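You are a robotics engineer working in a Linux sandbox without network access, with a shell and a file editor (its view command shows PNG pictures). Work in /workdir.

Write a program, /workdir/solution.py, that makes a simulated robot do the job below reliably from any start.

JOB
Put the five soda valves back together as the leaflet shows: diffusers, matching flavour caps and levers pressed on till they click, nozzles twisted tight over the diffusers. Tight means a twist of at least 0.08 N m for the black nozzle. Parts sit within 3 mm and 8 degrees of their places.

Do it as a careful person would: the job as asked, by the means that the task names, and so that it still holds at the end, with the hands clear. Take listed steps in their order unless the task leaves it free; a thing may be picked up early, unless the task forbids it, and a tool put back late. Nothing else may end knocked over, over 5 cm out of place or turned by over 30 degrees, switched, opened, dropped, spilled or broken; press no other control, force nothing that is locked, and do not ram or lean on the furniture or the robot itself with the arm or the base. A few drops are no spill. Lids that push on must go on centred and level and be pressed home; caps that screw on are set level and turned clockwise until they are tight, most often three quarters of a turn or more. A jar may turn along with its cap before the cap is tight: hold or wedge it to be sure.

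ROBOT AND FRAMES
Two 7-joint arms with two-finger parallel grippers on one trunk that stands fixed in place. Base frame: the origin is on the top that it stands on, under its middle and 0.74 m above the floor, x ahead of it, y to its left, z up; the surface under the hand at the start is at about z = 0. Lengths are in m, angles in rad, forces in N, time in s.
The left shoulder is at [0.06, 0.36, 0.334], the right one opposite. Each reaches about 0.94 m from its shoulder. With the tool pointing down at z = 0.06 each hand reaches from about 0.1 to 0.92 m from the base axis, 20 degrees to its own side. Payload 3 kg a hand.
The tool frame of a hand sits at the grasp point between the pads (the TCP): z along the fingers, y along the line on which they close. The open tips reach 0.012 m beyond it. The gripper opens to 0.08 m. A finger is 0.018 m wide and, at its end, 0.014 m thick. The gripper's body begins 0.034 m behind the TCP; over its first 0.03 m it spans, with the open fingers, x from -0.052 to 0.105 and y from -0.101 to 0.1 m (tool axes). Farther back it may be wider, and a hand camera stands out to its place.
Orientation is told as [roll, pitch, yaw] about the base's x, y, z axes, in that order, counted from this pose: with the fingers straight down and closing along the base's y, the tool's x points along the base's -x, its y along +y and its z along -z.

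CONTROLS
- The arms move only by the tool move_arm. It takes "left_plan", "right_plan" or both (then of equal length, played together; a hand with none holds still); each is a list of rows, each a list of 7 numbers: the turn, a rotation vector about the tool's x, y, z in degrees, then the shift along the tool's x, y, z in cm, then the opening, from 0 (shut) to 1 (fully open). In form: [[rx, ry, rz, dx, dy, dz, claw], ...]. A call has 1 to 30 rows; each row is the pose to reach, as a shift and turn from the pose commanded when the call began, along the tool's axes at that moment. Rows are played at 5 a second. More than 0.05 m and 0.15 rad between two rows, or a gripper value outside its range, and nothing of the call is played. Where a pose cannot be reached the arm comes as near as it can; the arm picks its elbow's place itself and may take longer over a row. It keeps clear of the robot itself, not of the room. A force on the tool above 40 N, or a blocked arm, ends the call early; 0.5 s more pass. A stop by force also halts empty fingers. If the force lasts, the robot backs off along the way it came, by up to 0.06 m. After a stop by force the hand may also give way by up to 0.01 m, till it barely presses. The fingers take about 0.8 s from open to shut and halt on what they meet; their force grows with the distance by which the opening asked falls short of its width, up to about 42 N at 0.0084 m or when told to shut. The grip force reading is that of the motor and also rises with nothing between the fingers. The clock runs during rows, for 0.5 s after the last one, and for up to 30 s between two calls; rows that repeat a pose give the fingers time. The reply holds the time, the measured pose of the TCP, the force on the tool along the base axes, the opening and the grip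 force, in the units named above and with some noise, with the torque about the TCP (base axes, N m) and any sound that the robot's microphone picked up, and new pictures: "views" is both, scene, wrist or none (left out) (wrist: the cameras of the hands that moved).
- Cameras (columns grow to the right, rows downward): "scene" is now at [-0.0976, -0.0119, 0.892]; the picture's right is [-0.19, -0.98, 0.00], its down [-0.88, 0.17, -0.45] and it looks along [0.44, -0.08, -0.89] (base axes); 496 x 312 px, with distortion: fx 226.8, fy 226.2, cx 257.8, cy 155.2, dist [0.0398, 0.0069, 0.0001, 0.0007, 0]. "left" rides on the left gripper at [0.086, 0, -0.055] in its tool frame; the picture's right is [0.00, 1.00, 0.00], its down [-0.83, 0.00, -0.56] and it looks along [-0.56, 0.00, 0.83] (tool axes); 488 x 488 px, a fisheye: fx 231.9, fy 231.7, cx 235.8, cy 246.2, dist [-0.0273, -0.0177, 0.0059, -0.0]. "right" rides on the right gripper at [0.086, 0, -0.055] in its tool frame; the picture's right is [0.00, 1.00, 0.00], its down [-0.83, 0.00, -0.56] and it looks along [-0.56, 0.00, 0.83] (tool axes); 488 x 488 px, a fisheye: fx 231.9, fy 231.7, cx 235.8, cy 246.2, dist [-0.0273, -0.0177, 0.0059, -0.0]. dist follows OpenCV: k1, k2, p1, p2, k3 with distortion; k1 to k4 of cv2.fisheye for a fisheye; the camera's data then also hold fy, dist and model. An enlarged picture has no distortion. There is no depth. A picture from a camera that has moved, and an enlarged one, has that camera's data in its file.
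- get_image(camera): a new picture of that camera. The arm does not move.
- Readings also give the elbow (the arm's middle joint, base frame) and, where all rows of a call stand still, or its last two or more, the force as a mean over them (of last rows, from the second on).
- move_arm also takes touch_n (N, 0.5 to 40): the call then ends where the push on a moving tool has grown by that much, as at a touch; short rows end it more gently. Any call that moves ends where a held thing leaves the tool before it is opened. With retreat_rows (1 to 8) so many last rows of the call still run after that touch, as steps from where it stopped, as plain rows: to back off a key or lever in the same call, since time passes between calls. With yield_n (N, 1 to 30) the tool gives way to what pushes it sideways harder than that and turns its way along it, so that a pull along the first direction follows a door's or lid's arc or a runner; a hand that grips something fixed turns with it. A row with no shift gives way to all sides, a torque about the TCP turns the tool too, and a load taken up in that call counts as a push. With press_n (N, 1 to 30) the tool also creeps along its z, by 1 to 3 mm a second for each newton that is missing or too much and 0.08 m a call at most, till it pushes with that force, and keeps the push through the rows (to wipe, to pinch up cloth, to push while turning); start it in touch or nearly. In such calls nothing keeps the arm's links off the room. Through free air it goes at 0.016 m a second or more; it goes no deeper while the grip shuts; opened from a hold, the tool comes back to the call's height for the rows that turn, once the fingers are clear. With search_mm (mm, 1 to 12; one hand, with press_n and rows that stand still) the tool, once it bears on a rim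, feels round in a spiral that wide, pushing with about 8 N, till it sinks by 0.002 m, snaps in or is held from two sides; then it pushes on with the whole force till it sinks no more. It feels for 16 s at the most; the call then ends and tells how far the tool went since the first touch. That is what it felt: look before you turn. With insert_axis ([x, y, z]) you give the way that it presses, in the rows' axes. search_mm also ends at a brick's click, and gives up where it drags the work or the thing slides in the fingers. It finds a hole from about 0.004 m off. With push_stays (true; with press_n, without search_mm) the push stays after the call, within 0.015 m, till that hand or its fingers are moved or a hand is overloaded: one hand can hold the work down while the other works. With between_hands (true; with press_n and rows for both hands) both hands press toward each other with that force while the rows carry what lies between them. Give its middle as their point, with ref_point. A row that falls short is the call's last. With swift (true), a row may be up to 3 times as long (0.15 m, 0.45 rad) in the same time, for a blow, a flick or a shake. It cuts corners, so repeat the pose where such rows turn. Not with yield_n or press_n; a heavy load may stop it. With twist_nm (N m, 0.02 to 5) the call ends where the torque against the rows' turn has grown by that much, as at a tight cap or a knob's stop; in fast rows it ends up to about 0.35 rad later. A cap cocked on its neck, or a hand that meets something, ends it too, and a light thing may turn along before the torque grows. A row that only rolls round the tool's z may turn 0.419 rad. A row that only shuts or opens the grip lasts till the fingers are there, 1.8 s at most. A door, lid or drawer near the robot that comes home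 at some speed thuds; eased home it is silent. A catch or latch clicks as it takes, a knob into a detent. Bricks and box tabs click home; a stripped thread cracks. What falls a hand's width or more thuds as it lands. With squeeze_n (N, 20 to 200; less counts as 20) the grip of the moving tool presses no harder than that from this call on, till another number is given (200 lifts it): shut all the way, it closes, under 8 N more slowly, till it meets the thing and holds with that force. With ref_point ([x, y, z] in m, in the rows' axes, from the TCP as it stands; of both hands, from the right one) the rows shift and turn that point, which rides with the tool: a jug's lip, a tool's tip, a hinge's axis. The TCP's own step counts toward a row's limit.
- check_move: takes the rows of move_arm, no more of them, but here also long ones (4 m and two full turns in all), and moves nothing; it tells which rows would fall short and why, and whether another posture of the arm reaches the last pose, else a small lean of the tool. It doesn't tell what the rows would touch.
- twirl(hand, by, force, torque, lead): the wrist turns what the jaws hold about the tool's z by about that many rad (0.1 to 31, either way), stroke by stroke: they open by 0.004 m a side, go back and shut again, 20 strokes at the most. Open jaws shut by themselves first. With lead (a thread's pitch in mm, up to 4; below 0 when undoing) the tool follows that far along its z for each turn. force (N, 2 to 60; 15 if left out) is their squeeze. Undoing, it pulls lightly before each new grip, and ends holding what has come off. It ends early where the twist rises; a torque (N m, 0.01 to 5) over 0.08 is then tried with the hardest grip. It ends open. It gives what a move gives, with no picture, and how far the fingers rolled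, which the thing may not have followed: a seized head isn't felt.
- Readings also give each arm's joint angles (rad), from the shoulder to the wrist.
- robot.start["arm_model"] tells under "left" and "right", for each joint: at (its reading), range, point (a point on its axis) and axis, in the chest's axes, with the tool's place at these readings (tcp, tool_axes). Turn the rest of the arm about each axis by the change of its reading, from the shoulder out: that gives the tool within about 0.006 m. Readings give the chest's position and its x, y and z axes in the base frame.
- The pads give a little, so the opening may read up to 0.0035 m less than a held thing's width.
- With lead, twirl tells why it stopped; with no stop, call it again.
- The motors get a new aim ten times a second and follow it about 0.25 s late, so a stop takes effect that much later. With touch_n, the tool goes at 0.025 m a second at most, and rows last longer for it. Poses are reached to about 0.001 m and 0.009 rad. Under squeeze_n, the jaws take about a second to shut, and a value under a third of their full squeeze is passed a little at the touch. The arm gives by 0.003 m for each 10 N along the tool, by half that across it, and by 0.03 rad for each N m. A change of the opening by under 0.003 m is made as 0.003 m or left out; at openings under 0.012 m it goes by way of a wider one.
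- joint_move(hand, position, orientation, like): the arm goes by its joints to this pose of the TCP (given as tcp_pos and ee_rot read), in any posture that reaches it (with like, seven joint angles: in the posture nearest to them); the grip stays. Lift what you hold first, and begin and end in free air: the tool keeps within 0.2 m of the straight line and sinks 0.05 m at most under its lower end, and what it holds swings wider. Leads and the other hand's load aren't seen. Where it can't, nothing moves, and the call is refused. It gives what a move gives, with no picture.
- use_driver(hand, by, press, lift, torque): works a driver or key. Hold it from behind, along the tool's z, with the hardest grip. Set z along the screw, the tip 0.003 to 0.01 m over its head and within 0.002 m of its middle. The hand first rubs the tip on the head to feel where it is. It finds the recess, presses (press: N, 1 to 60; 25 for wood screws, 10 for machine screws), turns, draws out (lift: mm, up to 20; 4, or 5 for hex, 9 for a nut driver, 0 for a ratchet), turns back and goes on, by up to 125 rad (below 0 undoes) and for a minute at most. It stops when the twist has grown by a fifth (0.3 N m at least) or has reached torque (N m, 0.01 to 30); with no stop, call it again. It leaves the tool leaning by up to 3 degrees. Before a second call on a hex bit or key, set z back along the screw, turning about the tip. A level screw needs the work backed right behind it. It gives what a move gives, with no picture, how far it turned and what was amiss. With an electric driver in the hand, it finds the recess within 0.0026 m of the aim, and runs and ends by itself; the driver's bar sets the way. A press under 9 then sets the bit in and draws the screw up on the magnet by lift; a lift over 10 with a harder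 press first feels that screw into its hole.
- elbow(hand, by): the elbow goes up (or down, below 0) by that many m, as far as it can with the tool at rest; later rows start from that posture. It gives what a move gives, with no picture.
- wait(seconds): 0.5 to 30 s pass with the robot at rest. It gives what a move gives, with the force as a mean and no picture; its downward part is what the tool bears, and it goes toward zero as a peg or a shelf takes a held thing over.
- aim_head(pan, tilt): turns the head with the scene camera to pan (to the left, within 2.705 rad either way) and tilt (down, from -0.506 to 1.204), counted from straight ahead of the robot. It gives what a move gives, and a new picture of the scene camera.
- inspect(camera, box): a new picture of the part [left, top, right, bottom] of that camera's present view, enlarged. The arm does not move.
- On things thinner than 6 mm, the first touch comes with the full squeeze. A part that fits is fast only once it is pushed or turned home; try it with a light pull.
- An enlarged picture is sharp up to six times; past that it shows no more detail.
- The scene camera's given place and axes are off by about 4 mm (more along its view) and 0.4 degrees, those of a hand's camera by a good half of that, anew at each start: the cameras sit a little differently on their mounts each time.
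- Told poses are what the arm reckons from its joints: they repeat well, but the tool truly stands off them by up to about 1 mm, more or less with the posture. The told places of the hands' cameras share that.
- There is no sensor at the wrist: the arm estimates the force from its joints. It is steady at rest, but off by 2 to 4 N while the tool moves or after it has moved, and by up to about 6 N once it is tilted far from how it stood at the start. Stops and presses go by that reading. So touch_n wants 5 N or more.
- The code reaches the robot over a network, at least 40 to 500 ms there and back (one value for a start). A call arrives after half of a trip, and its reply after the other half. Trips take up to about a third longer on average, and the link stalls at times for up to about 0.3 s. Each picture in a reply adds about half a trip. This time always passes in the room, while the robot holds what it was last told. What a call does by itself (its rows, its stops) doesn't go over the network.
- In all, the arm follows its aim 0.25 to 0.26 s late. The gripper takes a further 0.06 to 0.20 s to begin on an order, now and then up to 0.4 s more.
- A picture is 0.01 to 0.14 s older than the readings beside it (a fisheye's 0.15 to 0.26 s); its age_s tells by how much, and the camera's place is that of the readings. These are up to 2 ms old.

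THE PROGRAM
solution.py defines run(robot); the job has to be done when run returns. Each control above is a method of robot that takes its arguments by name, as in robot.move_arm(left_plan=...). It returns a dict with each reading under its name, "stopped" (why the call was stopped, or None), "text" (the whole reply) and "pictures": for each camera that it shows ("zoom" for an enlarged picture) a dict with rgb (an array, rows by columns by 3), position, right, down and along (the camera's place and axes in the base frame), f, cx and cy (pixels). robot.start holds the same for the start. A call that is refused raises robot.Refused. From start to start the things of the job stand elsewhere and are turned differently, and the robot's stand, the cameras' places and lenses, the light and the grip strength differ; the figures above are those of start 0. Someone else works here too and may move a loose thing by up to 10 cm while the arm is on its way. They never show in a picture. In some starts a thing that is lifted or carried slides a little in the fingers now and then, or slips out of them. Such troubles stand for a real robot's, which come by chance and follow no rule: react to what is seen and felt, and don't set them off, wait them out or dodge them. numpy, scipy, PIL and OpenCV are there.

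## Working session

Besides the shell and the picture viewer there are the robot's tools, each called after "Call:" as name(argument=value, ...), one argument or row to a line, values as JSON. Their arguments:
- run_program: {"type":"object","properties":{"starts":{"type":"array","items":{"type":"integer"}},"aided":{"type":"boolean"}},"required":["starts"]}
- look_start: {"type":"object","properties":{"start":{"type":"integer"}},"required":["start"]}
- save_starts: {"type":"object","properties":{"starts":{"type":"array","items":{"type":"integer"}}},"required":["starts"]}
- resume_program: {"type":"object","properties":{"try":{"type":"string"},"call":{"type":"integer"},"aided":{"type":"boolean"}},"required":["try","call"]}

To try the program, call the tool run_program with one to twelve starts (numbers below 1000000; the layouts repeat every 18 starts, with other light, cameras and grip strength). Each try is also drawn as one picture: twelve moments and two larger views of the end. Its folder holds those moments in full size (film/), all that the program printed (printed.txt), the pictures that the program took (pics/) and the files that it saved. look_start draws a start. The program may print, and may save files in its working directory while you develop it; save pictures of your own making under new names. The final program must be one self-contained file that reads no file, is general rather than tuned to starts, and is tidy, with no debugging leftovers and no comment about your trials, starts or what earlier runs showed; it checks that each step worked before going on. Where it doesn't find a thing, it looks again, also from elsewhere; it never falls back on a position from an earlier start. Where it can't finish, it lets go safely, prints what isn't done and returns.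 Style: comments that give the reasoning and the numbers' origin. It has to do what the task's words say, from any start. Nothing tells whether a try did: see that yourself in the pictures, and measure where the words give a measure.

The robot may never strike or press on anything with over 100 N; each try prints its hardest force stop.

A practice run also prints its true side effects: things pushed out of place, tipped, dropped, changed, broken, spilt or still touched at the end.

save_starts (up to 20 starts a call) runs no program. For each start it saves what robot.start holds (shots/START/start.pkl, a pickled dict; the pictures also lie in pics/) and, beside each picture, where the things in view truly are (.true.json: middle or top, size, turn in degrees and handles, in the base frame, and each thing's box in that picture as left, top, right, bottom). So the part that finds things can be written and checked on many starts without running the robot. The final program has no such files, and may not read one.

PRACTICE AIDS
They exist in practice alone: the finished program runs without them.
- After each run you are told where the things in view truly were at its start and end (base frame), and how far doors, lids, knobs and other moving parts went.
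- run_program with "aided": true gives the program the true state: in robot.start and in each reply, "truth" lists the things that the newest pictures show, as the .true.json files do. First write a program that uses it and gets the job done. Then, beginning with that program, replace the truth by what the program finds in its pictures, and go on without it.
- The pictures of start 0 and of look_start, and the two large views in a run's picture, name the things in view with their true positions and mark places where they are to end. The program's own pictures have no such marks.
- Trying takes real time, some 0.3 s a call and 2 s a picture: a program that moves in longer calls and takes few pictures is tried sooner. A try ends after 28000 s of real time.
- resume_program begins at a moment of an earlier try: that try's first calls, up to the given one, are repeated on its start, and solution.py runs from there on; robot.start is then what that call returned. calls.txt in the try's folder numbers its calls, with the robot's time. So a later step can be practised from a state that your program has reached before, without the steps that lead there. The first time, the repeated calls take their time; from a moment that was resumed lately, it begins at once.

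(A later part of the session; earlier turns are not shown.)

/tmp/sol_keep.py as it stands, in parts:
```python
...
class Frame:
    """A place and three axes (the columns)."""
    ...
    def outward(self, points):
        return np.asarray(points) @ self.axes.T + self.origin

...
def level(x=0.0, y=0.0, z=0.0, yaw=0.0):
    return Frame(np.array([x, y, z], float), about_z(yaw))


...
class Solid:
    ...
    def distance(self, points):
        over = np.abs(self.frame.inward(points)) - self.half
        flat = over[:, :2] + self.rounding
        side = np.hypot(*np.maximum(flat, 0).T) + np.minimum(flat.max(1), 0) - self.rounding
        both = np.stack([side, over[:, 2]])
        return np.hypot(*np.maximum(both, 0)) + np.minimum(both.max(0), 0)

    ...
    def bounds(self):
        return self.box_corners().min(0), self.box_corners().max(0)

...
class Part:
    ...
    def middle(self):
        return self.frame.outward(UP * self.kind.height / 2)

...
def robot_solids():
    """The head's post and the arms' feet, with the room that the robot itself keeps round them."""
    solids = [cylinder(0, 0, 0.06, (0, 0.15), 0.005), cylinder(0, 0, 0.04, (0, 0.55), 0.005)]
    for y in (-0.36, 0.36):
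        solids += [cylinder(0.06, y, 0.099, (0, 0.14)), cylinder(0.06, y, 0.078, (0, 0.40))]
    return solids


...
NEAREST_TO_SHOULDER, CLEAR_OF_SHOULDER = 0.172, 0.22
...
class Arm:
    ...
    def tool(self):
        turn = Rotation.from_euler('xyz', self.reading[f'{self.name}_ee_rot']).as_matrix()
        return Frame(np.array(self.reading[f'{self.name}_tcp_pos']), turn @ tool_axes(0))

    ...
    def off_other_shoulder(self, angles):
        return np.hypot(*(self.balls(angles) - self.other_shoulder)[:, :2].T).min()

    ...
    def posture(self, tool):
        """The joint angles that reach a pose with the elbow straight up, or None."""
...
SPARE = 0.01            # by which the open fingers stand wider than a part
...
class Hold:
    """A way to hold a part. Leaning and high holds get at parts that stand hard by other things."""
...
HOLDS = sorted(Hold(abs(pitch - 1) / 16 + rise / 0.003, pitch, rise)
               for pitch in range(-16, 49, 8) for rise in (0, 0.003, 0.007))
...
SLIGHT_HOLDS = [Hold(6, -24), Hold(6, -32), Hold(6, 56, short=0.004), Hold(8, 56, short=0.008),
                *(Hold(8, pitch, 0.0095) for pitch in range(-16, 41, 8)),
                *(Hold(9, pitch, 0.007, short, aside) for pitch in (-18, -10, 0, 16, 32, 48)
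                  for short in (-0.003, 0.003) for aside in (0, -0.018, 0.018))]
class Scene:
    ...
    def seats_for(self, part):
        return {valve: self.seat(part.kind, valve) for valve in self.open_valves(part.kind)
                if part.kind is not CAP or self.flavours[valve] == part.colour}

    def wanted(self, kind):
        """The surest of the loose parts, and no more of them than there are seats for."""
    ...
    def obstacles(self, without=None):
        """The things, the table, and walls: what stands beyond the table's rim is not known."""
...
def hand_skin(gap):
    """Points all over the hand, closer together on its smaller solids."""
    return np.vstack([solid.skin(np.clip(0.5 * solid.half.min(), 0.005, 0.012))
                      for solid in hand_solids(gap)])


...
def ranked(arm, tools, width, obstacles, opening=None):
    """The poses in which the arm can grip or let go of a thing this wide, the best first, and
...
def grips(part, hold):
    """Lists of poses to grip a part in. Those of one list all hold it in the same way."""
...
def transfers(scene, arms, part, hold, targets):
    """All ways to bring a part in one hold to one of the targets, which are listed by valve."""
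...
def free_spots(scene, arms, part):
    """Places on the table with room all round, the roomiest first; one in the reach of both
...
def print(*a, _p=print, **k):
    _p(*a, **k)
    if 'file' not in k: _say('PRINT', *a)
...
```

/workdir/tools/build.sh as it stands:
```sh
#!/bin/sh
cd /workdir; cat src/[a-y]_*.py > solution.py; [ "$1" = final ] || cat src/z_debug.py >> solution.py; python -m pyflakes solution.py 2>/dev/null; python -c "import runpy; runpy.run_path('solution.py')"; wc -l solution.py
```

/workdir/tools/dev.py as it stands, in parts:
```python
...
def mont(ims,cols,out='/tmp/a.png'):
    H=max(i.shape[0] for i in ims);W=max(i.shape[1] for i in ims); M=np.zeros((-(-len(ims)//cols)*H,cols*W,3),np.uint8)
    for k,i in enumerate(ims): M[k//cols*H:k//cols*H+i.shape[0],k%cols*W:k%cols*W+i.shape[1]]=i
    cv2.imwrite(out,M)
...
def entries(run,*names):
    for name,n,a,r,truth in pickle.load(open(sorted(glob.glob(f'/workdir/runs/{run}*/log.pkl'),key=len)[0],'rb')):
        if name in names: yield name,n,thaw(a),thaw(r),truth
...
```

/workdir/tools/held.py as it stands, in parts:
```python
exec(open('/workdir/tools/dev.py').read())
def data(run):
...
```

Call:
run_program(
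  starts=[0,1,2,3],
  aided=true,
)

```text
start 0: the program ran to its end; ended at 28 s after 268 calls; force stops 0; side effects: none; picture: runs/025_start0/film.png
truly, at the start (base frame, m): white diffuser middle [0.347, 0.097, 0.011], turned -175.0 degrees; white diffuser middle [0.278, -0.041, 0.011], turned -128.0 degrees; white diffuser middle [0.594, 0.296, 0.011], turned 70.0 degrees; white diffuser middle [0.493, -0.026, 0.011], turned 111.0 degrees; white diffuser middle [0.472, 0.039, 0.011], turned -174.0 degrees; black nozzle middle [0.39, 0.275, 0.022], turned -32.0 degrees; black nozzle middle [0.264, 0.014, 0.022], turned -69.0 degrees; black nozzle middle [0.32, 0.166, 0.022], turned -40.0 degrees; black nozzle middle [0.17, 0.027, 0.022], turned 72.0 degrees; black nozzle middle [0.484, -0.176, 0.022], turned 136.0 degrees; brown flavour cap middle [0.272, -0.472, 0.009], turned -142.0 degrees; orange flavour cap middle [0.512, -0.323, 0.009], turned 150.0 degrees; blue flavour cap middle [0.342, -0.353, 0.009], turned -178.0 degrees; green flavour cap middle [0.247, -0.219, 0.009], turned 23.0 degrees; red flavour cap middle [0.365, -0.476, 0.009], turned 130.0 degrees; cup lever middle [0.425, -0.405, 0.05], turned -90.0 degrees
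truly, at the end (base frame, m): white diffuser middle [0.347, 0.097, 0.011], turned -175.0 degrees; white diffuser middle [0.278, -0.041, 0.011], turned -128.0 degrees; white diffuser middle [0.594, 0.296, 0.011], turned 70.0 degrees; white diffuser middle [0.493, -0.026, 0.011], turned 111.0 degrees; white diffuser middle [0.472, 0.039, 0.011], turned -174.0 degrees; black nozzle middle [0.39, 0.275, 0.022], turned -32.0 degrees; black nozzle middle [0.264, 0.014, 0.022], turned -69.0 degrees; black nozzle middle [0.32, 0.166, 0.022], turned -40.0 degrees; black nozzle middle [0.17, 0.027, 0.022], turned 72.0 degrees; black nozzle middle [0.484, -0.176, 0.022], turned 136.0 degrees; brown flavour cap middle [0.272, -0.472, 0.009], turned -142.0 degrees; orange flavour cap middle [0.512, -0.323, 0.009], turned 150.0 degrees; blue flavour cap middle [0.342, -0.353, 0.009], turned -178.0 degrees; green flavour cap middle [0.247, -0.219, 0.009], turned 23.0 degrees; red flavour cap middle [0.365, -0.476, 0.009], turned 130.0 degrees; cup lever middle [0.425, -0.405, 0.05], turned -90.0 degrees
260 98.34101009368896

start 1: the program ran to its end; ended at 80 s after 268 calls; force stops 0; side effects: none; picture: runs/025_start1/film.png
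truly, at the start (base frame, m): white diffuser middle [0.568, 0.264, 0.011], turned 174.0 degrees; white diffuser middle [0.5, -0.109, 0.011], turned 43.0 degrees; white diffuser middle [0.558, 0.136, 0.011], turned 57.0 degrees; white diffuser middle [0.278, -0.017, 0.011], turned 146.0 degrees; black nozzle middle [0.507, 0.206, 0.022], turned 32.0 degrees; black nozzle middle [0.274, 0.314, 0.022], turned -63.0 degrees; black nozzle middle [0.392, 0.092, 0.022], turned 75.0 degrees; black nozzle middle [0.609, 0.331, 0.022], turned -108.0 degrees; black nozzle middle [0.137, -0.05, 0.022], turned 38.0 degrees; brown flavour cap middle [0.495, -0.171, 0.009], turned 146.0 degrees; orange flavour cap middle [0.327, -0.453, 0.009], turned -121.0 degrees; blue flavour cap middle [0.271, -0.452, 0.009], turned 57.0 degrees; green flavour cap middle [0.14, -0.149, 0.009], turned -121.0 degrees; red flavour cap middle [0.249, -0.174, 0.009], turned -78.0 degrees; cup lever middle [0.425, -0.405, 0.05], turned -90.0 degrees; cup lever middle [0.425, -0.465, 0.05], turned -90.0 degrees
truly, at the end (base frame, m): white diffuser middle [0.568, 0.264, 0.011], turned 174.0 degrees; white diffuser middle [0.188, 0.229, 0.011], turned -90.0 degrees; white diffuser middle [0.5, -0.109, 0.011], turned 43.0 degrees; white diffuser middle [0.558, 0.136, 0.011], turned 57.0 degrees; white diffuser middle [0.278, -0.017, 0.011], turned 146.0 degrees; black nozzle middle [0.507, 0.206, 0.022], turned 32.0 degrees; black nozzle middle [0.274, 0.314, 0.022], turned -63.0 degrees; black nozzle middle [0.392, 0.092, 0.022], turned 75.0 degrees; black nozzle middle [0.609, 0.331, 0.022], turned -108.0 degrees; black nozzle middle [0.137, -0.05, 0.022], turned 38.0 degrees; brown flavour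 cap middle [0.495, -0.171, 0.009], turned 146.0 degrees; orange flavour cap middle [0.327, -0.453, 0.009], turned -121.0 degrees; blue flavour cap middle [0.271, -0.452, 0.009], turned 57.0 degrees; green flavour cap middle [0.14, -0.149, 0.009], turned -121.0 degrees; red flavour cap middle [0.249, -0.174, 0.009], turned -78.0 degrees; cup lever middle [0.425, -0.405, 0.05], turned -90.0 degrees
260 118.94492220878601

start 2: the program ran to its end; ended at 27 s after 269 calls; force stops 0; side effects: none; picture: runs/025_start2/film.png
truly, at the start (base frame, m): white diffuser middle [0.506, 0.412, 0.011], turned 57.0 degrees; white diffuser middle [0.21, 0.555, 0.011], turned -111.0 degrees; white diffuser middle [0.186, 0.122, 0.011], turned 153.0 degrees; white diffuser middle [0.221, 0.484, 0.011], turned -46.0 degrees; white diffuser middle [0.562, 0.479, 0.011], turned -135.0 degrees; black nozzle middle [0.525, 0.563, 0.022], turned 44.0 degrees; black nozzle middle [0.445, 0.321, 0.022], turned 105.0 degrees; black nozzle middle [0.166, 0.217, 0.022], turned -142.0 degrees; black nozzle middle [0.382, 0.402, 0.022], turned -19.0 degrees; black nozzle middle [0.416, 0.254, 0.022], turned 29.0 degrees; brown flavour cap middle [0.435, -0.044, 0.009], turned 72.0 degrees; orange flavour cap middle [0.413, -0.349, 0.009], turned -40.0 degrees; blue flavour cap middle [0.125, -0.219, 0.009], turned -131.0 degrees; green flavour cap middle [0.287, -0.234, 0.009], turned -19.0 degrees; red flavour cap middle [0.444, 0.056, 0.009], turned 17.0 degrees; cup lever middle [0.375, -0.155, 0.05], turned -90.0 degrees
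truly, at the end (base frame, m): white diffuser middle [0.506, 0.412, 0.011], turned 57.0 degrees; white diffuser middle [0.21, 0.555, 0.011], turned -111.0 degrees; white diffuser middle [0.186, 0.122, 0.011], turned 153.0 degrees; white diffuser middle [0.221, 0.484, 0.011], turned -46.0 degrees; white diffuser middle [0.562, 0.479, 0.011], turned -135.0 degrees; black nozzle middle [0.525, 0.563, 0.022], turned 44.0 degrees; black nozzle middle [0.445, 0.321, 0.022], turned 105.0 degrees; black nozzle middle [0.166, 0.217, 0.022], turned -142.0 degrees; black nozzle middle [0.382, 0.402, 0.022], turned -19.0 degrees; black nozzle middle [0.416, 0.254, 0.022], turned 29.0 degrees; brown flavour cap middle [0.435, -0.044, 0.009], turned 72.0 degrees; orange flavour cap middle [0.413, -0.349, 0.009], turned -40.0 degrees; blue flavour cap middle [0.125, -0.219, 0.009], turned -131.0 degrees; green flavour cap middle [0.287, -0.234, 0.009], turned -19.0 degrees; red flavour cap middle [0.444, 0.056, 0.009], turned 17.0 degrees; cup lever middle [0.375, -0.155, 0.05], turned -90.0 degrees
260 103.110524892807

start 3: the program ran to its end; ended at 131 s after 268 calls; force stops 0; side effects: none; picture: runs/025_start3/film.png
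truly, at the start (base frame, m): white diffuser middle [0.442, 0.333, 0.011], turned 175.0 degrees; white diffuser middle [0.241, 0.093, 0.011], turned 118.0 degrees; white diffuser middle [0.235, 0.246, 0.011], turned 46.0 degrees; black nozzle middle [0.314, 0.224, 0.022], turned -159.0 degrees; black nozzle middle [0.401, 0.194, 0.022], turned 144.0 degrees; black nozzle middle [0.448, 0.282, 0.022], turned -2.0 degrees; black nozzle middle [0.472, -0.024, 0.022], turned -30.0 degrees; black nozzle middle [0.221, 0.386, 0.022], turned -161.0 degrees; brown flavour cap middle [0.653, -0.269, 0.009], turned -95.0 degrees; orange flavour cap middle [0.328, -0.313, 0.009], turned -18.0 degrees; blue flavour cap middle [0.521, -0.263, 0.009], turned 27.0 degrees; green flavour cap middle [0.383, -0.402, 0.009], turned -33.0 degrees; red flavour cap middle [0.313, -0.242, 0.009], turned 56.0 degrees; cup lever middle [0.425, -0.305, 0.05], turned -90.0 degrees; cup lever middle [0.425, -0.365, 0.05], turned -90.0 degrees; cup lever middle [0.425, -0.425, 0.05], turned -90.0 degrees
truly, at the end (base frame, m): white diffuser middle [0.09, 0.22, 0.011], turned -11.0 degrees; white diffuser middle [0.442, 0.333, 0.011], turned 175.0 degrees; white diffuser middle [0.241, 0.093, 0.011], turned 118.0 degrees; white diffuser middle [0.206, 0.153, 0.011], turned 30.0 degrees; white diffuser middle [0.235, 0.246, 0.011], turned 46.0 degrees; black nozzle middle [0.314, 0.224, 0.022], turned -159.0 degrees; black nozzle middle [0.401, 0.194, 0.022], turned 144.0 degrees; black nozzle middle [0.448, 0.282, 0.022], turned -2.0 degrees; black nozzle middle [0.472, -0.024, 0.022], turned -30.0 degrees; black nozzle middle [0.221, 0.386, 0.022], turned -161.0 degrees; brown flavour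 cap middle [0.653, -0.269, 0.009], turned -95.0 degrees; orange flavour cap middle [0.328, -0.313, 0.009], turned -18.0 degrees; blue flavour cap middle [0.521, -0.263, 0.009], turned 27.0 degrees; green flavour cap middle [0.383, -0.402, 0.009], turned -33.0 degrees; red flavour cap middle [0.313, -0.242, 0.009], turned 56.0 degrees; cup lever middle [0.425, -0.305, 0.05], turned -90.0 degrees
260 135.01024985313416
```

```bash
cd /workdir; tools/build.sh; cat > /tmp/p.py <<'E'
exec(open('/workdir/tools/dev.py').read())
import re,collections
D=[d for f in glob.glob('/workdir/runs/025*/probe.pkl') for d in pickle.load(open(f,'rb'))]
C=collections.Counter(re.sub(r'-?[0-9.]+','#',re.sub(r'\[.*\]','[]',d[-1])).replace('left','X').replace('right','X') for d in D)
for k,v in C.most_common(8): print(v,k[:330])
E
python3 /tmp/p.py
```

```text
1687 solution.py
281 X hand would fall short: row # (row #: the arm would meet the robot's body; short by # m and # rad; no clear posture reaches the last pose from here; it does with the tool turned by [] rad about the base axes)
235 every row is in reach
140 X hand would fall short: row # (row #: joint # at its end (# is at the shoulder); short by # m and # rad; no clear posture reaches the last pose from here; it does with the tool turned by [] rad about the base axes)
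88 X hand would fall short: row # (row #: the arm would meet the robot's body; short by # m and # rad; no clear posture reaches the last pose from here)
88 X hand would fall short: row # (row #: joint #, # at its end (# is at the shoulder); short by # m and # rad; no clear posture reaches the last pose from here; it does with the tool turned by [] rad about the base axes)
58 X hand would fall short: row # (row #: joint #, # at its end (# is at the shoulder); short by # m and # rad; another posture of the arm reaches the last pose)
44 X hand would fall short: row # (row #: joint # at its end (# is at the shoulder); short by # m and # rad; another posture of the arm reaches the last pose)
32 X hand would fall short: row # (row #: the arm would meet the robot's body; short by # m and # rad; another posture of the arm reaches the last pose)
```

```bash
cd /workdir; cat > /tmp/p.py <<'E'
exec(open('/workdir/tools/dev.py').read())
D=[d for f in glob.glob('/workdir/runs/025*/probe.pkl') for d in pickle.load(open(f,'rb'))]
class R: start=pickle.load(open('/workdir/shots/100/start.pkl','rb'))
A={n:Arm(R,n) for n in('left','right')}
ims=[np.full((330,420,3),255,np.uint8) for _ in range(6)]
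for name,r,b,yaw,pitch,o,ax,text in D:
    k=min(int((r-0.095)/0.0117),5); a=A[name]; tool=Frame(o,ax)
    c=(0,160,0) if 'every row' in text else (255,100,0) if 'another posture' in text else (0,0,255)
    mine=all(s.distance(tool.outward(hand_skin(0.034))).min()>0 for s in robot_solids())
    p=(int(20+np.degrees(abs(yaw))*2.1),int(200-np.degrees(pitch)*3))
    cv2.circle(ims[k],p,4,c,-1 if mine else 1)
    if a.posture(tool) is not None: cv2.circle(ims[k],p,7,(0,0,0),1)
for k,im in enumerate(ims):
    cv2.putText(im,'r %.3f-%.3f'%(0.095+k*.0117,0.095+(k+1)*.0117),(5,12),0,.45,(0,0,0)); cv2.line(im,(0,200),(420,200),(200,200,200)); cv2.line(im,(209,0),(209,330),(200,200,200));cv2.rectangle(im,(0,0),(419,329),0)
mont(ims,3)
E
python3 /tmp/p.py
```

```text
(no output)
```

View /tmp/a.png

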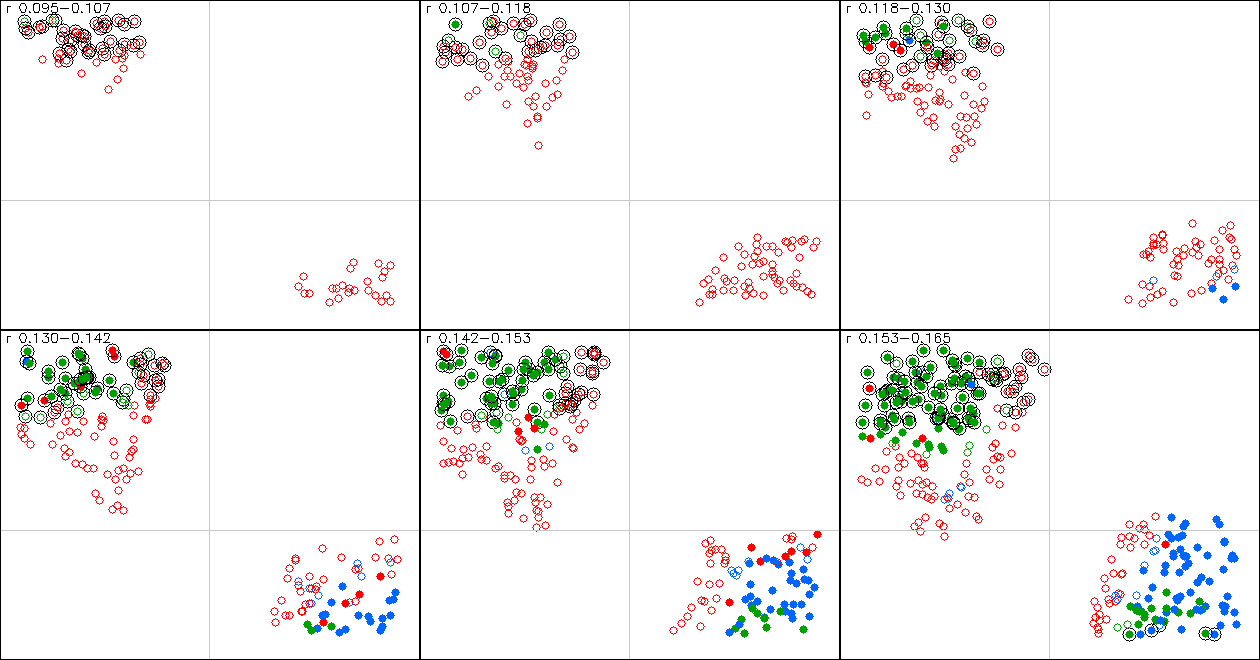

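```bash
cd /workdir; cat > /tmp/p2.py <<'E'
exec(open('/workdir/tools/dev.py').read())
D=[d for f in glob.glob('/workdir/runs/025*/probe.pkl') for d in pickle.load(open(f,'rb'))]
class R: start=pickle.load(open('/workdir/shots/100/start.pkl','rb'))
A={n:Arm(R,n) for n in('left','right')}
ims=[np.full((640,420,3),255,np.uint8) for _ in range(3)]
for name,r,b,yaw,pitch,o,ax,text in D:
    a=A[name]; tool=Frame(o,ax)
    c=(0,160,0) if 'every row' in text else (255,100,0) if 'another posture' in text else (0,0,255)
    def put(k,pt):
        q=pt-a.shoulder; cv2.circle(ims[k],(int(70+q[0]*1800),int(320-q[1]*1800)),3,c,-1)
    if a.posture(tool) is not None and abs(yaw)<0.7:
        put(0,o); put(1,tool.outward([0.092,0,-0.068]))
    if pitch<-0.3 and abs(yaw)>2.6: put(2,o)
for im in ims:
    for r in (0.1,0.12,0.14): cv2.circle(im,(70,320),int(r*1800),(180,180,180))
mont(ims,3)
E
python3 /tmp/p2.py
```

```text
(no output)
```

View /tmp/a.png

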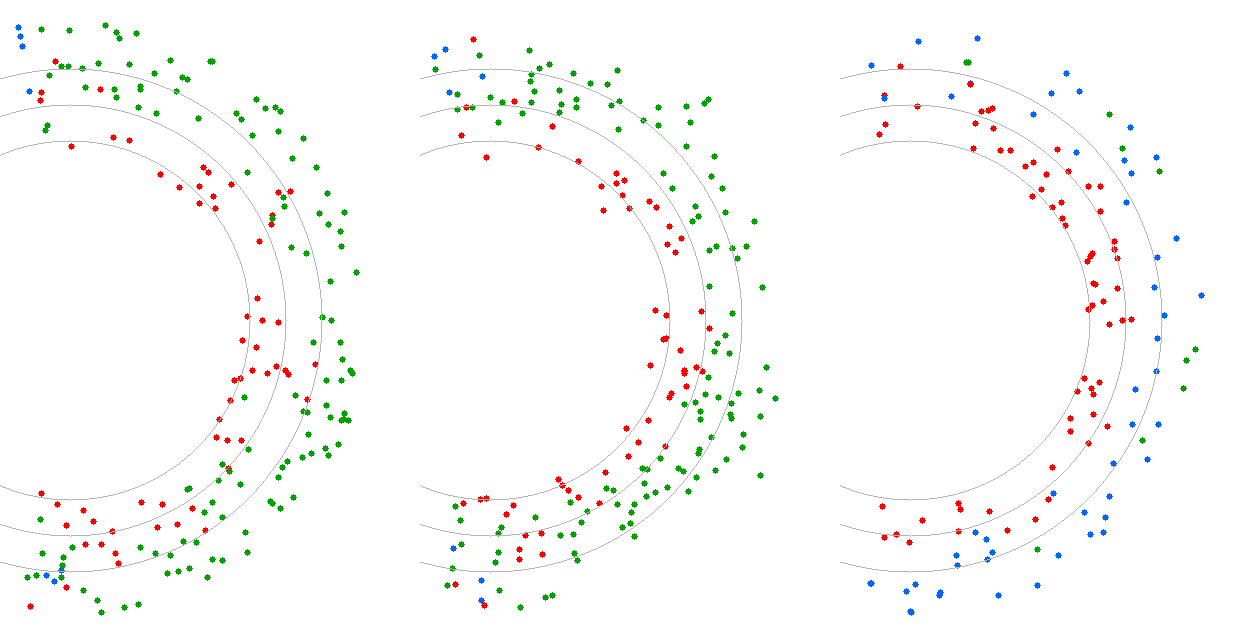

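```bash
cd /workdir; cat > /tmp/p3.py <<'E'
exec(open('/workdir/tools/dev.py').read())
D=[d for f in glob.glob('/workdir/runs/025*/probe.pkl') for d in pickle.load(open(f,'rb'))]
class R: start=pickle.load(open('/workdir/shots/100/start.pkl','rb'))
A={n:Arm(R,n) for n in('left','right')}
S=[]
for name,r,b,yaw,pitch,o,ax,text in D:
    a=A[name]; tool=Frame(o,ax); ok='no clear' not in text
    if a.posture(tool) is not None and (ok or 'body' in text): S.append((level(*-a.shoulder*[1,1,0])@tool,ok,r,b,yaw,pitch))
def best(S,cands):
    ok=np.array([s[1] for s in S]); out=[]
    for P in cands:
        d=np.array([np.hypot(*s[0].outward(P)[:,:2].T).min() for s in S])
        e,t=min((((d>t)!=ok).sum(),t) for t in np.arange(0.09,0.2,0.001)); out.append((e,round(t,3),np.round(P[0],3).tolist()))
    return sorted(out)[:6],len(S)
S1=[s for s in S if abs(s[4])<0.6]
print(best(S1,[np.array([[x,0,z]]) for x in np.arange(0.04,0.13,.01) for z in np.arange(-.12,0,.01)]))
for s in sorted(S1,key=lambda s:np.hypot(*s[0].outward([0.092,0,-0.068])[:2])):
    c=s[0].outward([0.092,0,-0.068]); d=np.hypot(*c[:2])
    if (s[1] and d<0.122) or (not s[1] and d>0.115): print(int(s[1]),'cam %.3f z %.3f r %.3f b %.0f yaw %.0f pitch %.0f'%(d,c[2],s[2],*np.degrees(s[3:])))
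S2=[s for s in S if np.hypot(*s[0].outward([0.092,0,-0.068])[:2])>0.127]
print(best(S2,[np.array([[0,y,z],[0,-y,z]]) for y in np.arange(0.04,0.13,.01) for z in np.arange(-.12,0,.01)]))
E
python3 /tmp/p3.py
```

```text
([(np.int64(17), np.float64(0.132), [0.05, 0.0, -0.06]), (np.int64(17), np.float64(0.14), [0.05, 0.0, -0.07]), (np.int64(17), np.float64(0.145), [0.04, 0.0, -0.07]), (np.int64(17), np.float64(0.153), [0.04, 0.0, -0.08]), (np.int64(18), np.float64(0.09), [0.09, 0.0, -0.02]), (np.int64(18), np.float64(0.09), [0.11, 0.0, -0.05])], 162)
1 cam 0.105 z 0.144 r 0.112 b -98 yaw 27 pitch 50
1 cam 0.110 z 0.126 r 0.141 b 90 yaw 10 pitch 38
1 cam 0.111 z 0.135 r 0.142 b -67 yaw -3 pitch 38
1 cam 0.113 z 0.136 r 0.137 b -92 yaw 27 pitch 40
1 cam 0.113 z 0.139 r 0.132 b -73 yaw 23 pitch 43
1 cam 0.114 z 0.144 r 0.115 b -55 yaw -4 pitch 53
0 cam 0.115 z 0.137 r 0.139 b -18 yaw 1 pitch 41
1 cam 0.115 z 0.134 r 0.143 b -92 yaw -20 pitch 38
1 cam 0.116 z 0.135 r 0.127 b 78 yaw -29 pitch 48
1 cam 0.117 z 0.130 r 0.142 b -60 yaw -27 pitch 39
0 cam 0.118 z 0.142 r 0.123 b -13 yaw -4 pitch 51
0 cam 0.118 z 0.142 r 0.107 b -0 yaw 26 pitch 60
1 cam 0.118 z 0.134 r 0.106 b -24 yaw 2 pitch 59
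1 cam 0.119 z 0.129 r 0.106 b 97 yaw 15 pitch 60
1 cam 0.119 z 0.137 r 0.109 b 97 yaw -23 pitch 59
0 cam 0.119 z 0.131 r 0.139 b -57 yaw 12 pitch 43
0 cam 0.119 z 0.139 r 0.123 b 98 yaw 32 pitch 51
1 cam 0.119 z 0.143 r 0.132 b -91 yaw -30 pitch 46
1 cam 0.120 z 0.137 r 0.153 b -64 yaw -5 pitch 36
0 cam 0.120 z 0.137 r 0.116 b -35 yaw -25 pitch 56
1 cam 0.121 z 0.131 r 0.122 b -43 yaw -3 pitch 53
1 cam 0.121 z 0.129 r 0.140 b 87 yaw 3 pitch 44
0 cam 0.121 z 0.137 r 0.125 b -14 yaw -16 pitch 52
1 cam 0.122 z 0.132 r 0.155 b 69 yaw -10 pitch 36
0 cam 0.122 z 0.140 r 0.132 b -79 yaw -29 pitch 48
0 cam 0.122 z 0.141 r 0.130 b 82 yaw -19 pitch 50
0 cam 0.122 z 0.139 r 0.116 b -1 yaw -29 pitch 57
0 cam 0.134 z 0.138 r 0.138 b -79 yaw -32 pitch 51
0 cam 0.148 z 0.134 r 0.161 b -98 yaw -5 pitch 47
0 cam 0.156 z 0.136 r 0.144 b 93 yaw 2 pitch 60
0 cam 0.159 z 0.133 r 0.148 b -91 yaw -3 pitch 58
([(np.int64(14), np.float64(0.093), [0.0, 0.1, -0.02]), (np.int64(14), np.float64(0.104), [0.0, 0.09, -0.03]), (np.int64(14), np.float64(0.126), [0.0, 0.11, -0.07]), (np.int64(14), np.float64(0.134), [0.0, 0.11, -0.08]), (np.int64(14), np.float64(0.135), [0.0, 0.1, -0.08]), (np.int64(14), np.float64(0.137), [0.0, 0.09, -0.08])], 201)
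```

```bash
cd /workdir; cat tools/why.py; cat tools/plansim.py; cat > /tmp/w.py <<'E'
exec(open('/workdir/tools/dev.py').read())
class R: start=pickle.load(open('/workdir/shots/100/start.pkl','rb'))
arms=[Arm(R,n) for n in('left','right')]
e=[e for e in entries(sys.argv[1],'plan')][-1]; scene,_,kind=e[2]; scene.squeeze=0
print([(p.name,p.middle[:2].round(3)) for p in scene.loose])
part=scene.wanted(kind)[0]; obs=scene.obstacles(part)
for hold in SLIGHT_HOLDS[:4]+[Hold(6,56,.003),Hold(6,60,.007,.004)]:
  for arm in arms:
    tools=grips(part,hold)[0]; res=[]
    for t in tools:
        q=arm.posture(t)
        if q is None or arm.off_other_shoulder(q)<NEAREST_TO_SHOULDER: continue
        sk=hand_skin(round(part.width+SPARE,3)); pts=t.outward(sk)
        room,k=min(((o.distance(pts).min()-o.margin),k) for k,o in enumerate(obs) if o.bounds[1][2]>0)
        res.append((round(room,4),obs[k].frame.origin.round(3).tolist(),sk[obs[k].distance(pts).argmin()].round(3).tolist(),t.origin[2].round(3)))
    print(hold.pitch,hold.short,arm.name,max(res,default=None),len(ranked(arm,tools,part.width,obs)[0]))
E
python3 /tmp/w.py 024_start31; python3 /tmp/w.py 024_start34
```

```text
exec(open('/workdir/tools/plansim.py').read().split("def sim")[0])
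def why(sc,arms,part,n=6):
    obs=sc.obstacles(without=part); L=[]
    for hold in HOLDS+SLIGHT_HOLDS:
        for k,t in enumerate(grips(part,hold)[0]):
            sk=hand_skin(round(part.width+SPARE,3)); P=t.outward(sk); lo,hi=P.min(0)-.02,P.max(0)+.02
            d=[((s.distance(P)-s.margin),j) for j,s in enumerate(obs) if (s.bounds[0]<hi).all() and (s.bounds[1]>lo).all()]
            dd,j=min(d,key=lambda x:x[0].min())
            if dd.min()>-.008:
                reach=''.join(a.name[0] for a in arms if a.posture(t) is not None and a.posture(hover(t)) is not None)
                free=''.join(a.name[0] for a in arms if ranked(a,[t],part.width,obs)[0]) if dd.min()>0 else ''
                if reach: L.append((round(dd.min()*1000,1),hold.pitch,hold.rise,hold.short,k*10,reach,free,str(sk[dd.argmin()].round(3)),str(obs[j].frame.origin.round(2))))
    for l in sorted(L)[::-1][:n]: print('   ',*l)
if __name__=='__main__':
    sc,arms=scene_of(int(sys.argv[1])); part=min(sc.loose,key=lambda p:np.linalg.norm(p.middle[:2]-eval(sys.argv[2]))); print(part.middle); why(sc,arms,part,int(os.environ.get("N",6)))
    print([s.origin[:2] for s in free_spots(sc,arms,part)[:4]])
exec(open('/workdir/tools/dev.py').read())
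import json
class R: pass
def scene_of(i):
    T={}
    for f in glob.glob(f'/workdir/shots/{i%18}/pics/*.true.json'):
        for t in json.load(open(f))['things']: T[(t['name'],tuple(t['centre']))]=t
    lv=[t['centre'] for t in T.values() if 'lever' in t['name']][0]
    rack=level(lv[0]+0.03,lv[1]-0.06); block=rack@level(-0.09,0.335); bx,by=block.origin[:2]
    rng=np.random.default_rng(i)
    sc=Scene((np.array([0,by-0.66]),np.array([bx+0.43,by+0.64])),block,rack,block@level(rng.uniform(0.17,0.22),rng.uniform(-.02,.03),0,rng.uniform(-.11,.11)))
    sc.flavours=['red','green','blue','orange','brown']
    K={'diffuser':DIFFUSER,'nozzle':NOZZLE,'cap':CAP}
    sc.loose=[Part(K[t['name'].split()[-1]],t['name'].split()[0],level(*t['centre'][:2])) for t in T.values() if 'lever' not in t['name']]
    if i>=18:
        sc.loose=[]
        for kind,(y0,y1) in ((DIFFUSER,(0,.52)),(NOZZLE,(-.05,.52)),(CAP,(-.5,.05))):
            k=0
            while k<5:
                q=block.outward([rng.uniform(-.27,.29),rng.uniform(y0,y1),0]); r=kind.radius
                u=block.inward(q); v=rack.inward(q); w=sc.leaflet.inward(q)
                if abs(u[0])<.078+r and abs(u[1])<.193+r or abs(v[0])<.052+r and abs(v[1])<.087+r or w[0]>-.045 and abs(w[1])<.23: continue
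                if any(np.linalg.norm(p.frame.origin-q)<.05 for p in sc.loose) or np.hypot(*q[:2])<.16 or np.hypot(q[0]-.06,abs(q[1])-.36)<.125 or np.hypot(u[0]/.3,(abs(u[1])-.25)/.3)>1.05: continue
                sc.loose.append(Part(kind,sc.flavours[k] if kind is CAP else 'x',level(*q))); k+=1
    else:
        # keep the sheet behind the parts
        while any(sc.leaflet.inward(p.middle)[0]>-.04 and abs(sc.leaflet.inward(p.middle)[1])<.17 for p in sc.loose): sc.leaflet=sc.leaflet@level(.005)
        while any(sc.leaflet.inward(p.middle)[0]>-.02 and 0<sc.leaflet.inward(p.middle)[1]<.24 for p in sc.loose): sc.leaflet=sc.leaflet@level(0,-.005)
    if i<18:
        sc.loose=[Part(K[n.split()[-1]],n.split()[0],level(*c[:2])) for n,c in pickle.load(open('/workdir/tools/lay.pkl','rb'))[i] if 'lever' not in n]
        import re
        for f in sorted(glob.glob('/workdir/runs/0*/trace.txt'))[::-1]:
            if int(f.split('start')[1].split('/')[0])%18==i:
                L=[l for l in open(f) if '] locate' in l]
                if len(L)>2: v=[float(x) for x in re.findall(r'-?\d+\.\d*',L[2])]; sc.leaflet=level(v[0],v[1],0,v[3]); break
    sc.loose+=[Part(LEVER,'black',rack@level(*xy,RACK_TOP,np.pi/2)) for xy in RACK_SOCKETS]
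    r=R(); r.start=pickle.load(open(f'/workdir/shots/{i%18}/start.pkl','rb'))
    return sc,[Arm(r,h) for h in('left','right')]
def sim(i):
    sc,arms=scene_of(i); t0=time.time(); o=[]; n=len(sc.loose)
    for kind in (DIFFUSER,NOZZLE,CAP,LEVER):
        while sc.open_valves(kind) and any(p.kind is kind for p in sc.loose):
            t=plan(sc,arms,kind)
            if not t: o.append('FAIL '+kind.name+str([(sc.block.inward(p.middle)[:2].round(3).tolist(),p.middle[:2].round(2).tolist()) for p in sc.loose if p.kind is kind])); break
            pitch=round(np.degrees(np.arcsin(t.grips[0].axes[2,0]))); rise=round(1000*(t.grips[0].origin[2]-t.part.frame.origin[2]-t.part.kind.grip))
            if t.part.kind is LEVER and opening_for(t.part,t.grips[0])>.03 or abs(pitch)>16 or t.valve is None or rise>3: o.append(f'{t.part.kind.name[:3]} {t.arm.name[0]}p{pitch}+{rise}{"R" if t.valve is None else ""}{"A" if opening_for(t.part,t.grips[0])>.05 else ""}{"!%.0f"%t.cost if t.cost>12 else ""}')
            sc.loose.remove(t.part); q=replace(t.part,frame=t.target)
            if t.valve is None: sc.loose.append(q)
            else: sc.fitted[kind,t.valve]=q
    return i,n,round(time.time()-t0),o
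if __name__=='__main__':
    from multiprocessing import Pool
    for r in Pool(2).imap(sim,eval(sys.argv[1])): print(r,flush=True)
[('black lever', array([ 0.426, -0.203])), ('black lever', array([ 0.424, -0.263])), ('black lever', array([ 0.422, -0.323])), ('black lever', array([ 0.485, -0.235])), ('black lever', array([ 0.483, -0.295])), ('orange cap', array([ 0.158, -0.276])), ('blue cap', array([ 0.444, -0.174]))]
-24 0.0 left (np.float64(0.0004), [0.06, -0.36, 0.07], [-0.053, 0.0, -0.046], np.float64(0.017)) 1
-24 0.0 right None 0
-32 0.0 left (np.float64(0.0095), [0.06, -0.36, 0.07], [-0.053, 0.0, -0.046], np.float64(0.018)) 5
-32 0.0 right None 0
56 0.004 left (np.float64(0.0203), [0.06, -0.36, 0.07], [0.01, -0.017, 0.012], np.float64(0.021)) 9
56 0.004 right (np.float64(0.0203), [0.06, -0.36, 0.07], [0.01, -0.017, 0.012], np.float64(0.021)) 10
56 0.008 left (np.float64(0.0242), [0.06, -0.36, 0.07], [0.01, -0.017, 0.012], np.float64(0.021)) 10
56 0.008 right (np.float64(0.0242), [0.06, -0.36, 0.07], [0.01, -0.017, 0.012], np.float64(0.021)) 11
56 0.0 left (np.float64(0.0163), [0.06, -0.36, 0.07], [0.01, -0.017, 0.012], np.float64(0.021)) 7
56 0.0 right (np.float64(0.0163), [0.06, -0.36, 0.07], [0.01, -0.017, 0.012], np.float64(0.021)) 7
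60 0.004 left (np.float64(0.0204), [0.06, -0.36, 0.07], [0.01, -0.017, 0.012], np.float64(0.026)) 10
60 0.004 right (np.float64(0.0204), [0.06, -0.36, 0.07], [0.01, -0.017, 0.012], np.float64(0.026)) 10
[('black lever', array([ 0.428, -0.305])), ('black lever', array([ 0.426, -0.365])), ('black lever', array([ 0.424, -0.425])), ('black lever', array([ 0.487, -0.337])), ('black lever', array([ 0.485, -0.397])), ('blue cap', array([ 0.56 , -0.352])), ('green cap', array([ 0.162, -0.132])), ('orange cap', array([ 0.542, -0.292])), ('red cap', array([ 0.462, -0.032])), ('black nozzle', array([0.174, 0.224])), ('black nozzle', array([0.472, 0.184])), ('black nozzle', array([0.612, 0.352])), ('brown cap', array([ 0.48, -0.15])), ('white diffuser', array([0.138, 0.432])), ('black nozzle', array([0.428, 0.276])), ('black nozzle', array([0.292, 0.296]))]
-24 0.0 left None 0
-24 0.0 right None 0
-32 0.0 left None 0
-32 0.0 right None 0
56 0.004 left (np.float64(-0.0063), [0.06, 0.36, 0.07], [0.01, -0.023, 0.012], np.float64(0.021)) 0
56 0.004 right (np.float64(-0.0471), [0.06, 0.36, 0.07], [0.022, -0.102, -0.034], np.float64(0.021)) 0
56 0.008 left (np.float64(-0.0033), [0.0, 1.303, -0.825], [-0.032, 0.104, -0.155], np.float64(0.021)) 0
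56 0.008 right (np.float64(-0.0431), [0.06, 0.36, 0.07], [0.022, -0.102, -0.034], np.float64(0.021)) 0
56 0.0 left (np.float64(-0.0098), [0.0, 1.303, -0.825], [-0.032, 0.104, -0.155], np.float64(0.021)) 0
56 0.0 right (np.float64(-0.0511), [0.06, 0.36, 0.07], [0.022, -0.102, -0.034], np.float64(0.021)) 0
60 0.004 left (np.float64(-0.0062), [0.06, 0.36, 0.07], [0.01, -0.023, 0.012], np.float64(0.026)) 0
60 0.004 right (np.float64(-0.0446), [0.06, 0.36, 0.07], [0.022, -0.102, -0.034], np.float64(0.026)) 0
```

```bash
cd /workdir; cat > /tmp/w2.py <<'E'
exec(open('/workdir/tools/dev.py').read())
class R: start=pickle.load(open('/workdir/shots/100/start.pkl','rb'))
arms=[Arm(R,n) for n in('left','right')]
e=[e for e in entries(sys.argv[1],'plan')][-1]; scene,_,kind=e[2]; scene.squeeze=0
part=scene.wanted(kind)[0]; obs=scene.obstacles(part)
print(scene.table, scene.block.origin, scene.flavours)
S=free_spots(scene,arms,part); print(len(S))
for s in S[:60:3]: print(s.origin[:2],[t.arm.name for t in transfers(scene, arms, replace(part, frame=s), HOLDS[0], scene.seats_for(part))],[[t.arm.name for t in transfers(scene,arms,part,h,{None:s})] for h in SLIGHT_HOLDS[1:3]])
E
python3 /tmp/w2.py 024_start31
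```

```text
(array([ 0.   , -0.604]), array([0.794, 0.706])) [0.3652 0.07   0.    ] ['red', 'green', 'blue', 'orange', 'brown']
399
[ 0.16  -0.064] [] [['left'], ['left', 'right']]
[0.16  0.026] [] [['left'], ['left', 'right']]
[0.64  0.506] [] [['left'], ['left']]
[0.37  0.476] [] [['left'], ['left']]
[0.4   0.476] [] [['left'], ['left']]
[0.64  0.536] [] [[], ['left']]
[0.37  0.536] [] [['left'], ['left']]
[0.61  0.506] [] [['left'], ['left']]
[0.61  0.446] [] [['left'], ['left']]
[0.58  0.476] [] [['left'], ['left']]
[ 0.64  -0.424] ['right'] [[], ['right']]
[0.43  0.446] [] [['left'], ['left']]
[0.43  0.536] [] [['left'], ['left']]
[0.55  0.416] [] [['left'], ['left']]
[0.49  0.446] [] [['left'], ['left']]
[0.52  0.476] [] [['left'], ['left']]
[0.55  0.536] [] [['left'], ['left']]
[0.46  0.536] [] [['left'], ['left']]
[0.31  0.536] [] [['left'], ['left']]
[0.46  0.476] [] [['left'], ['left']]
```

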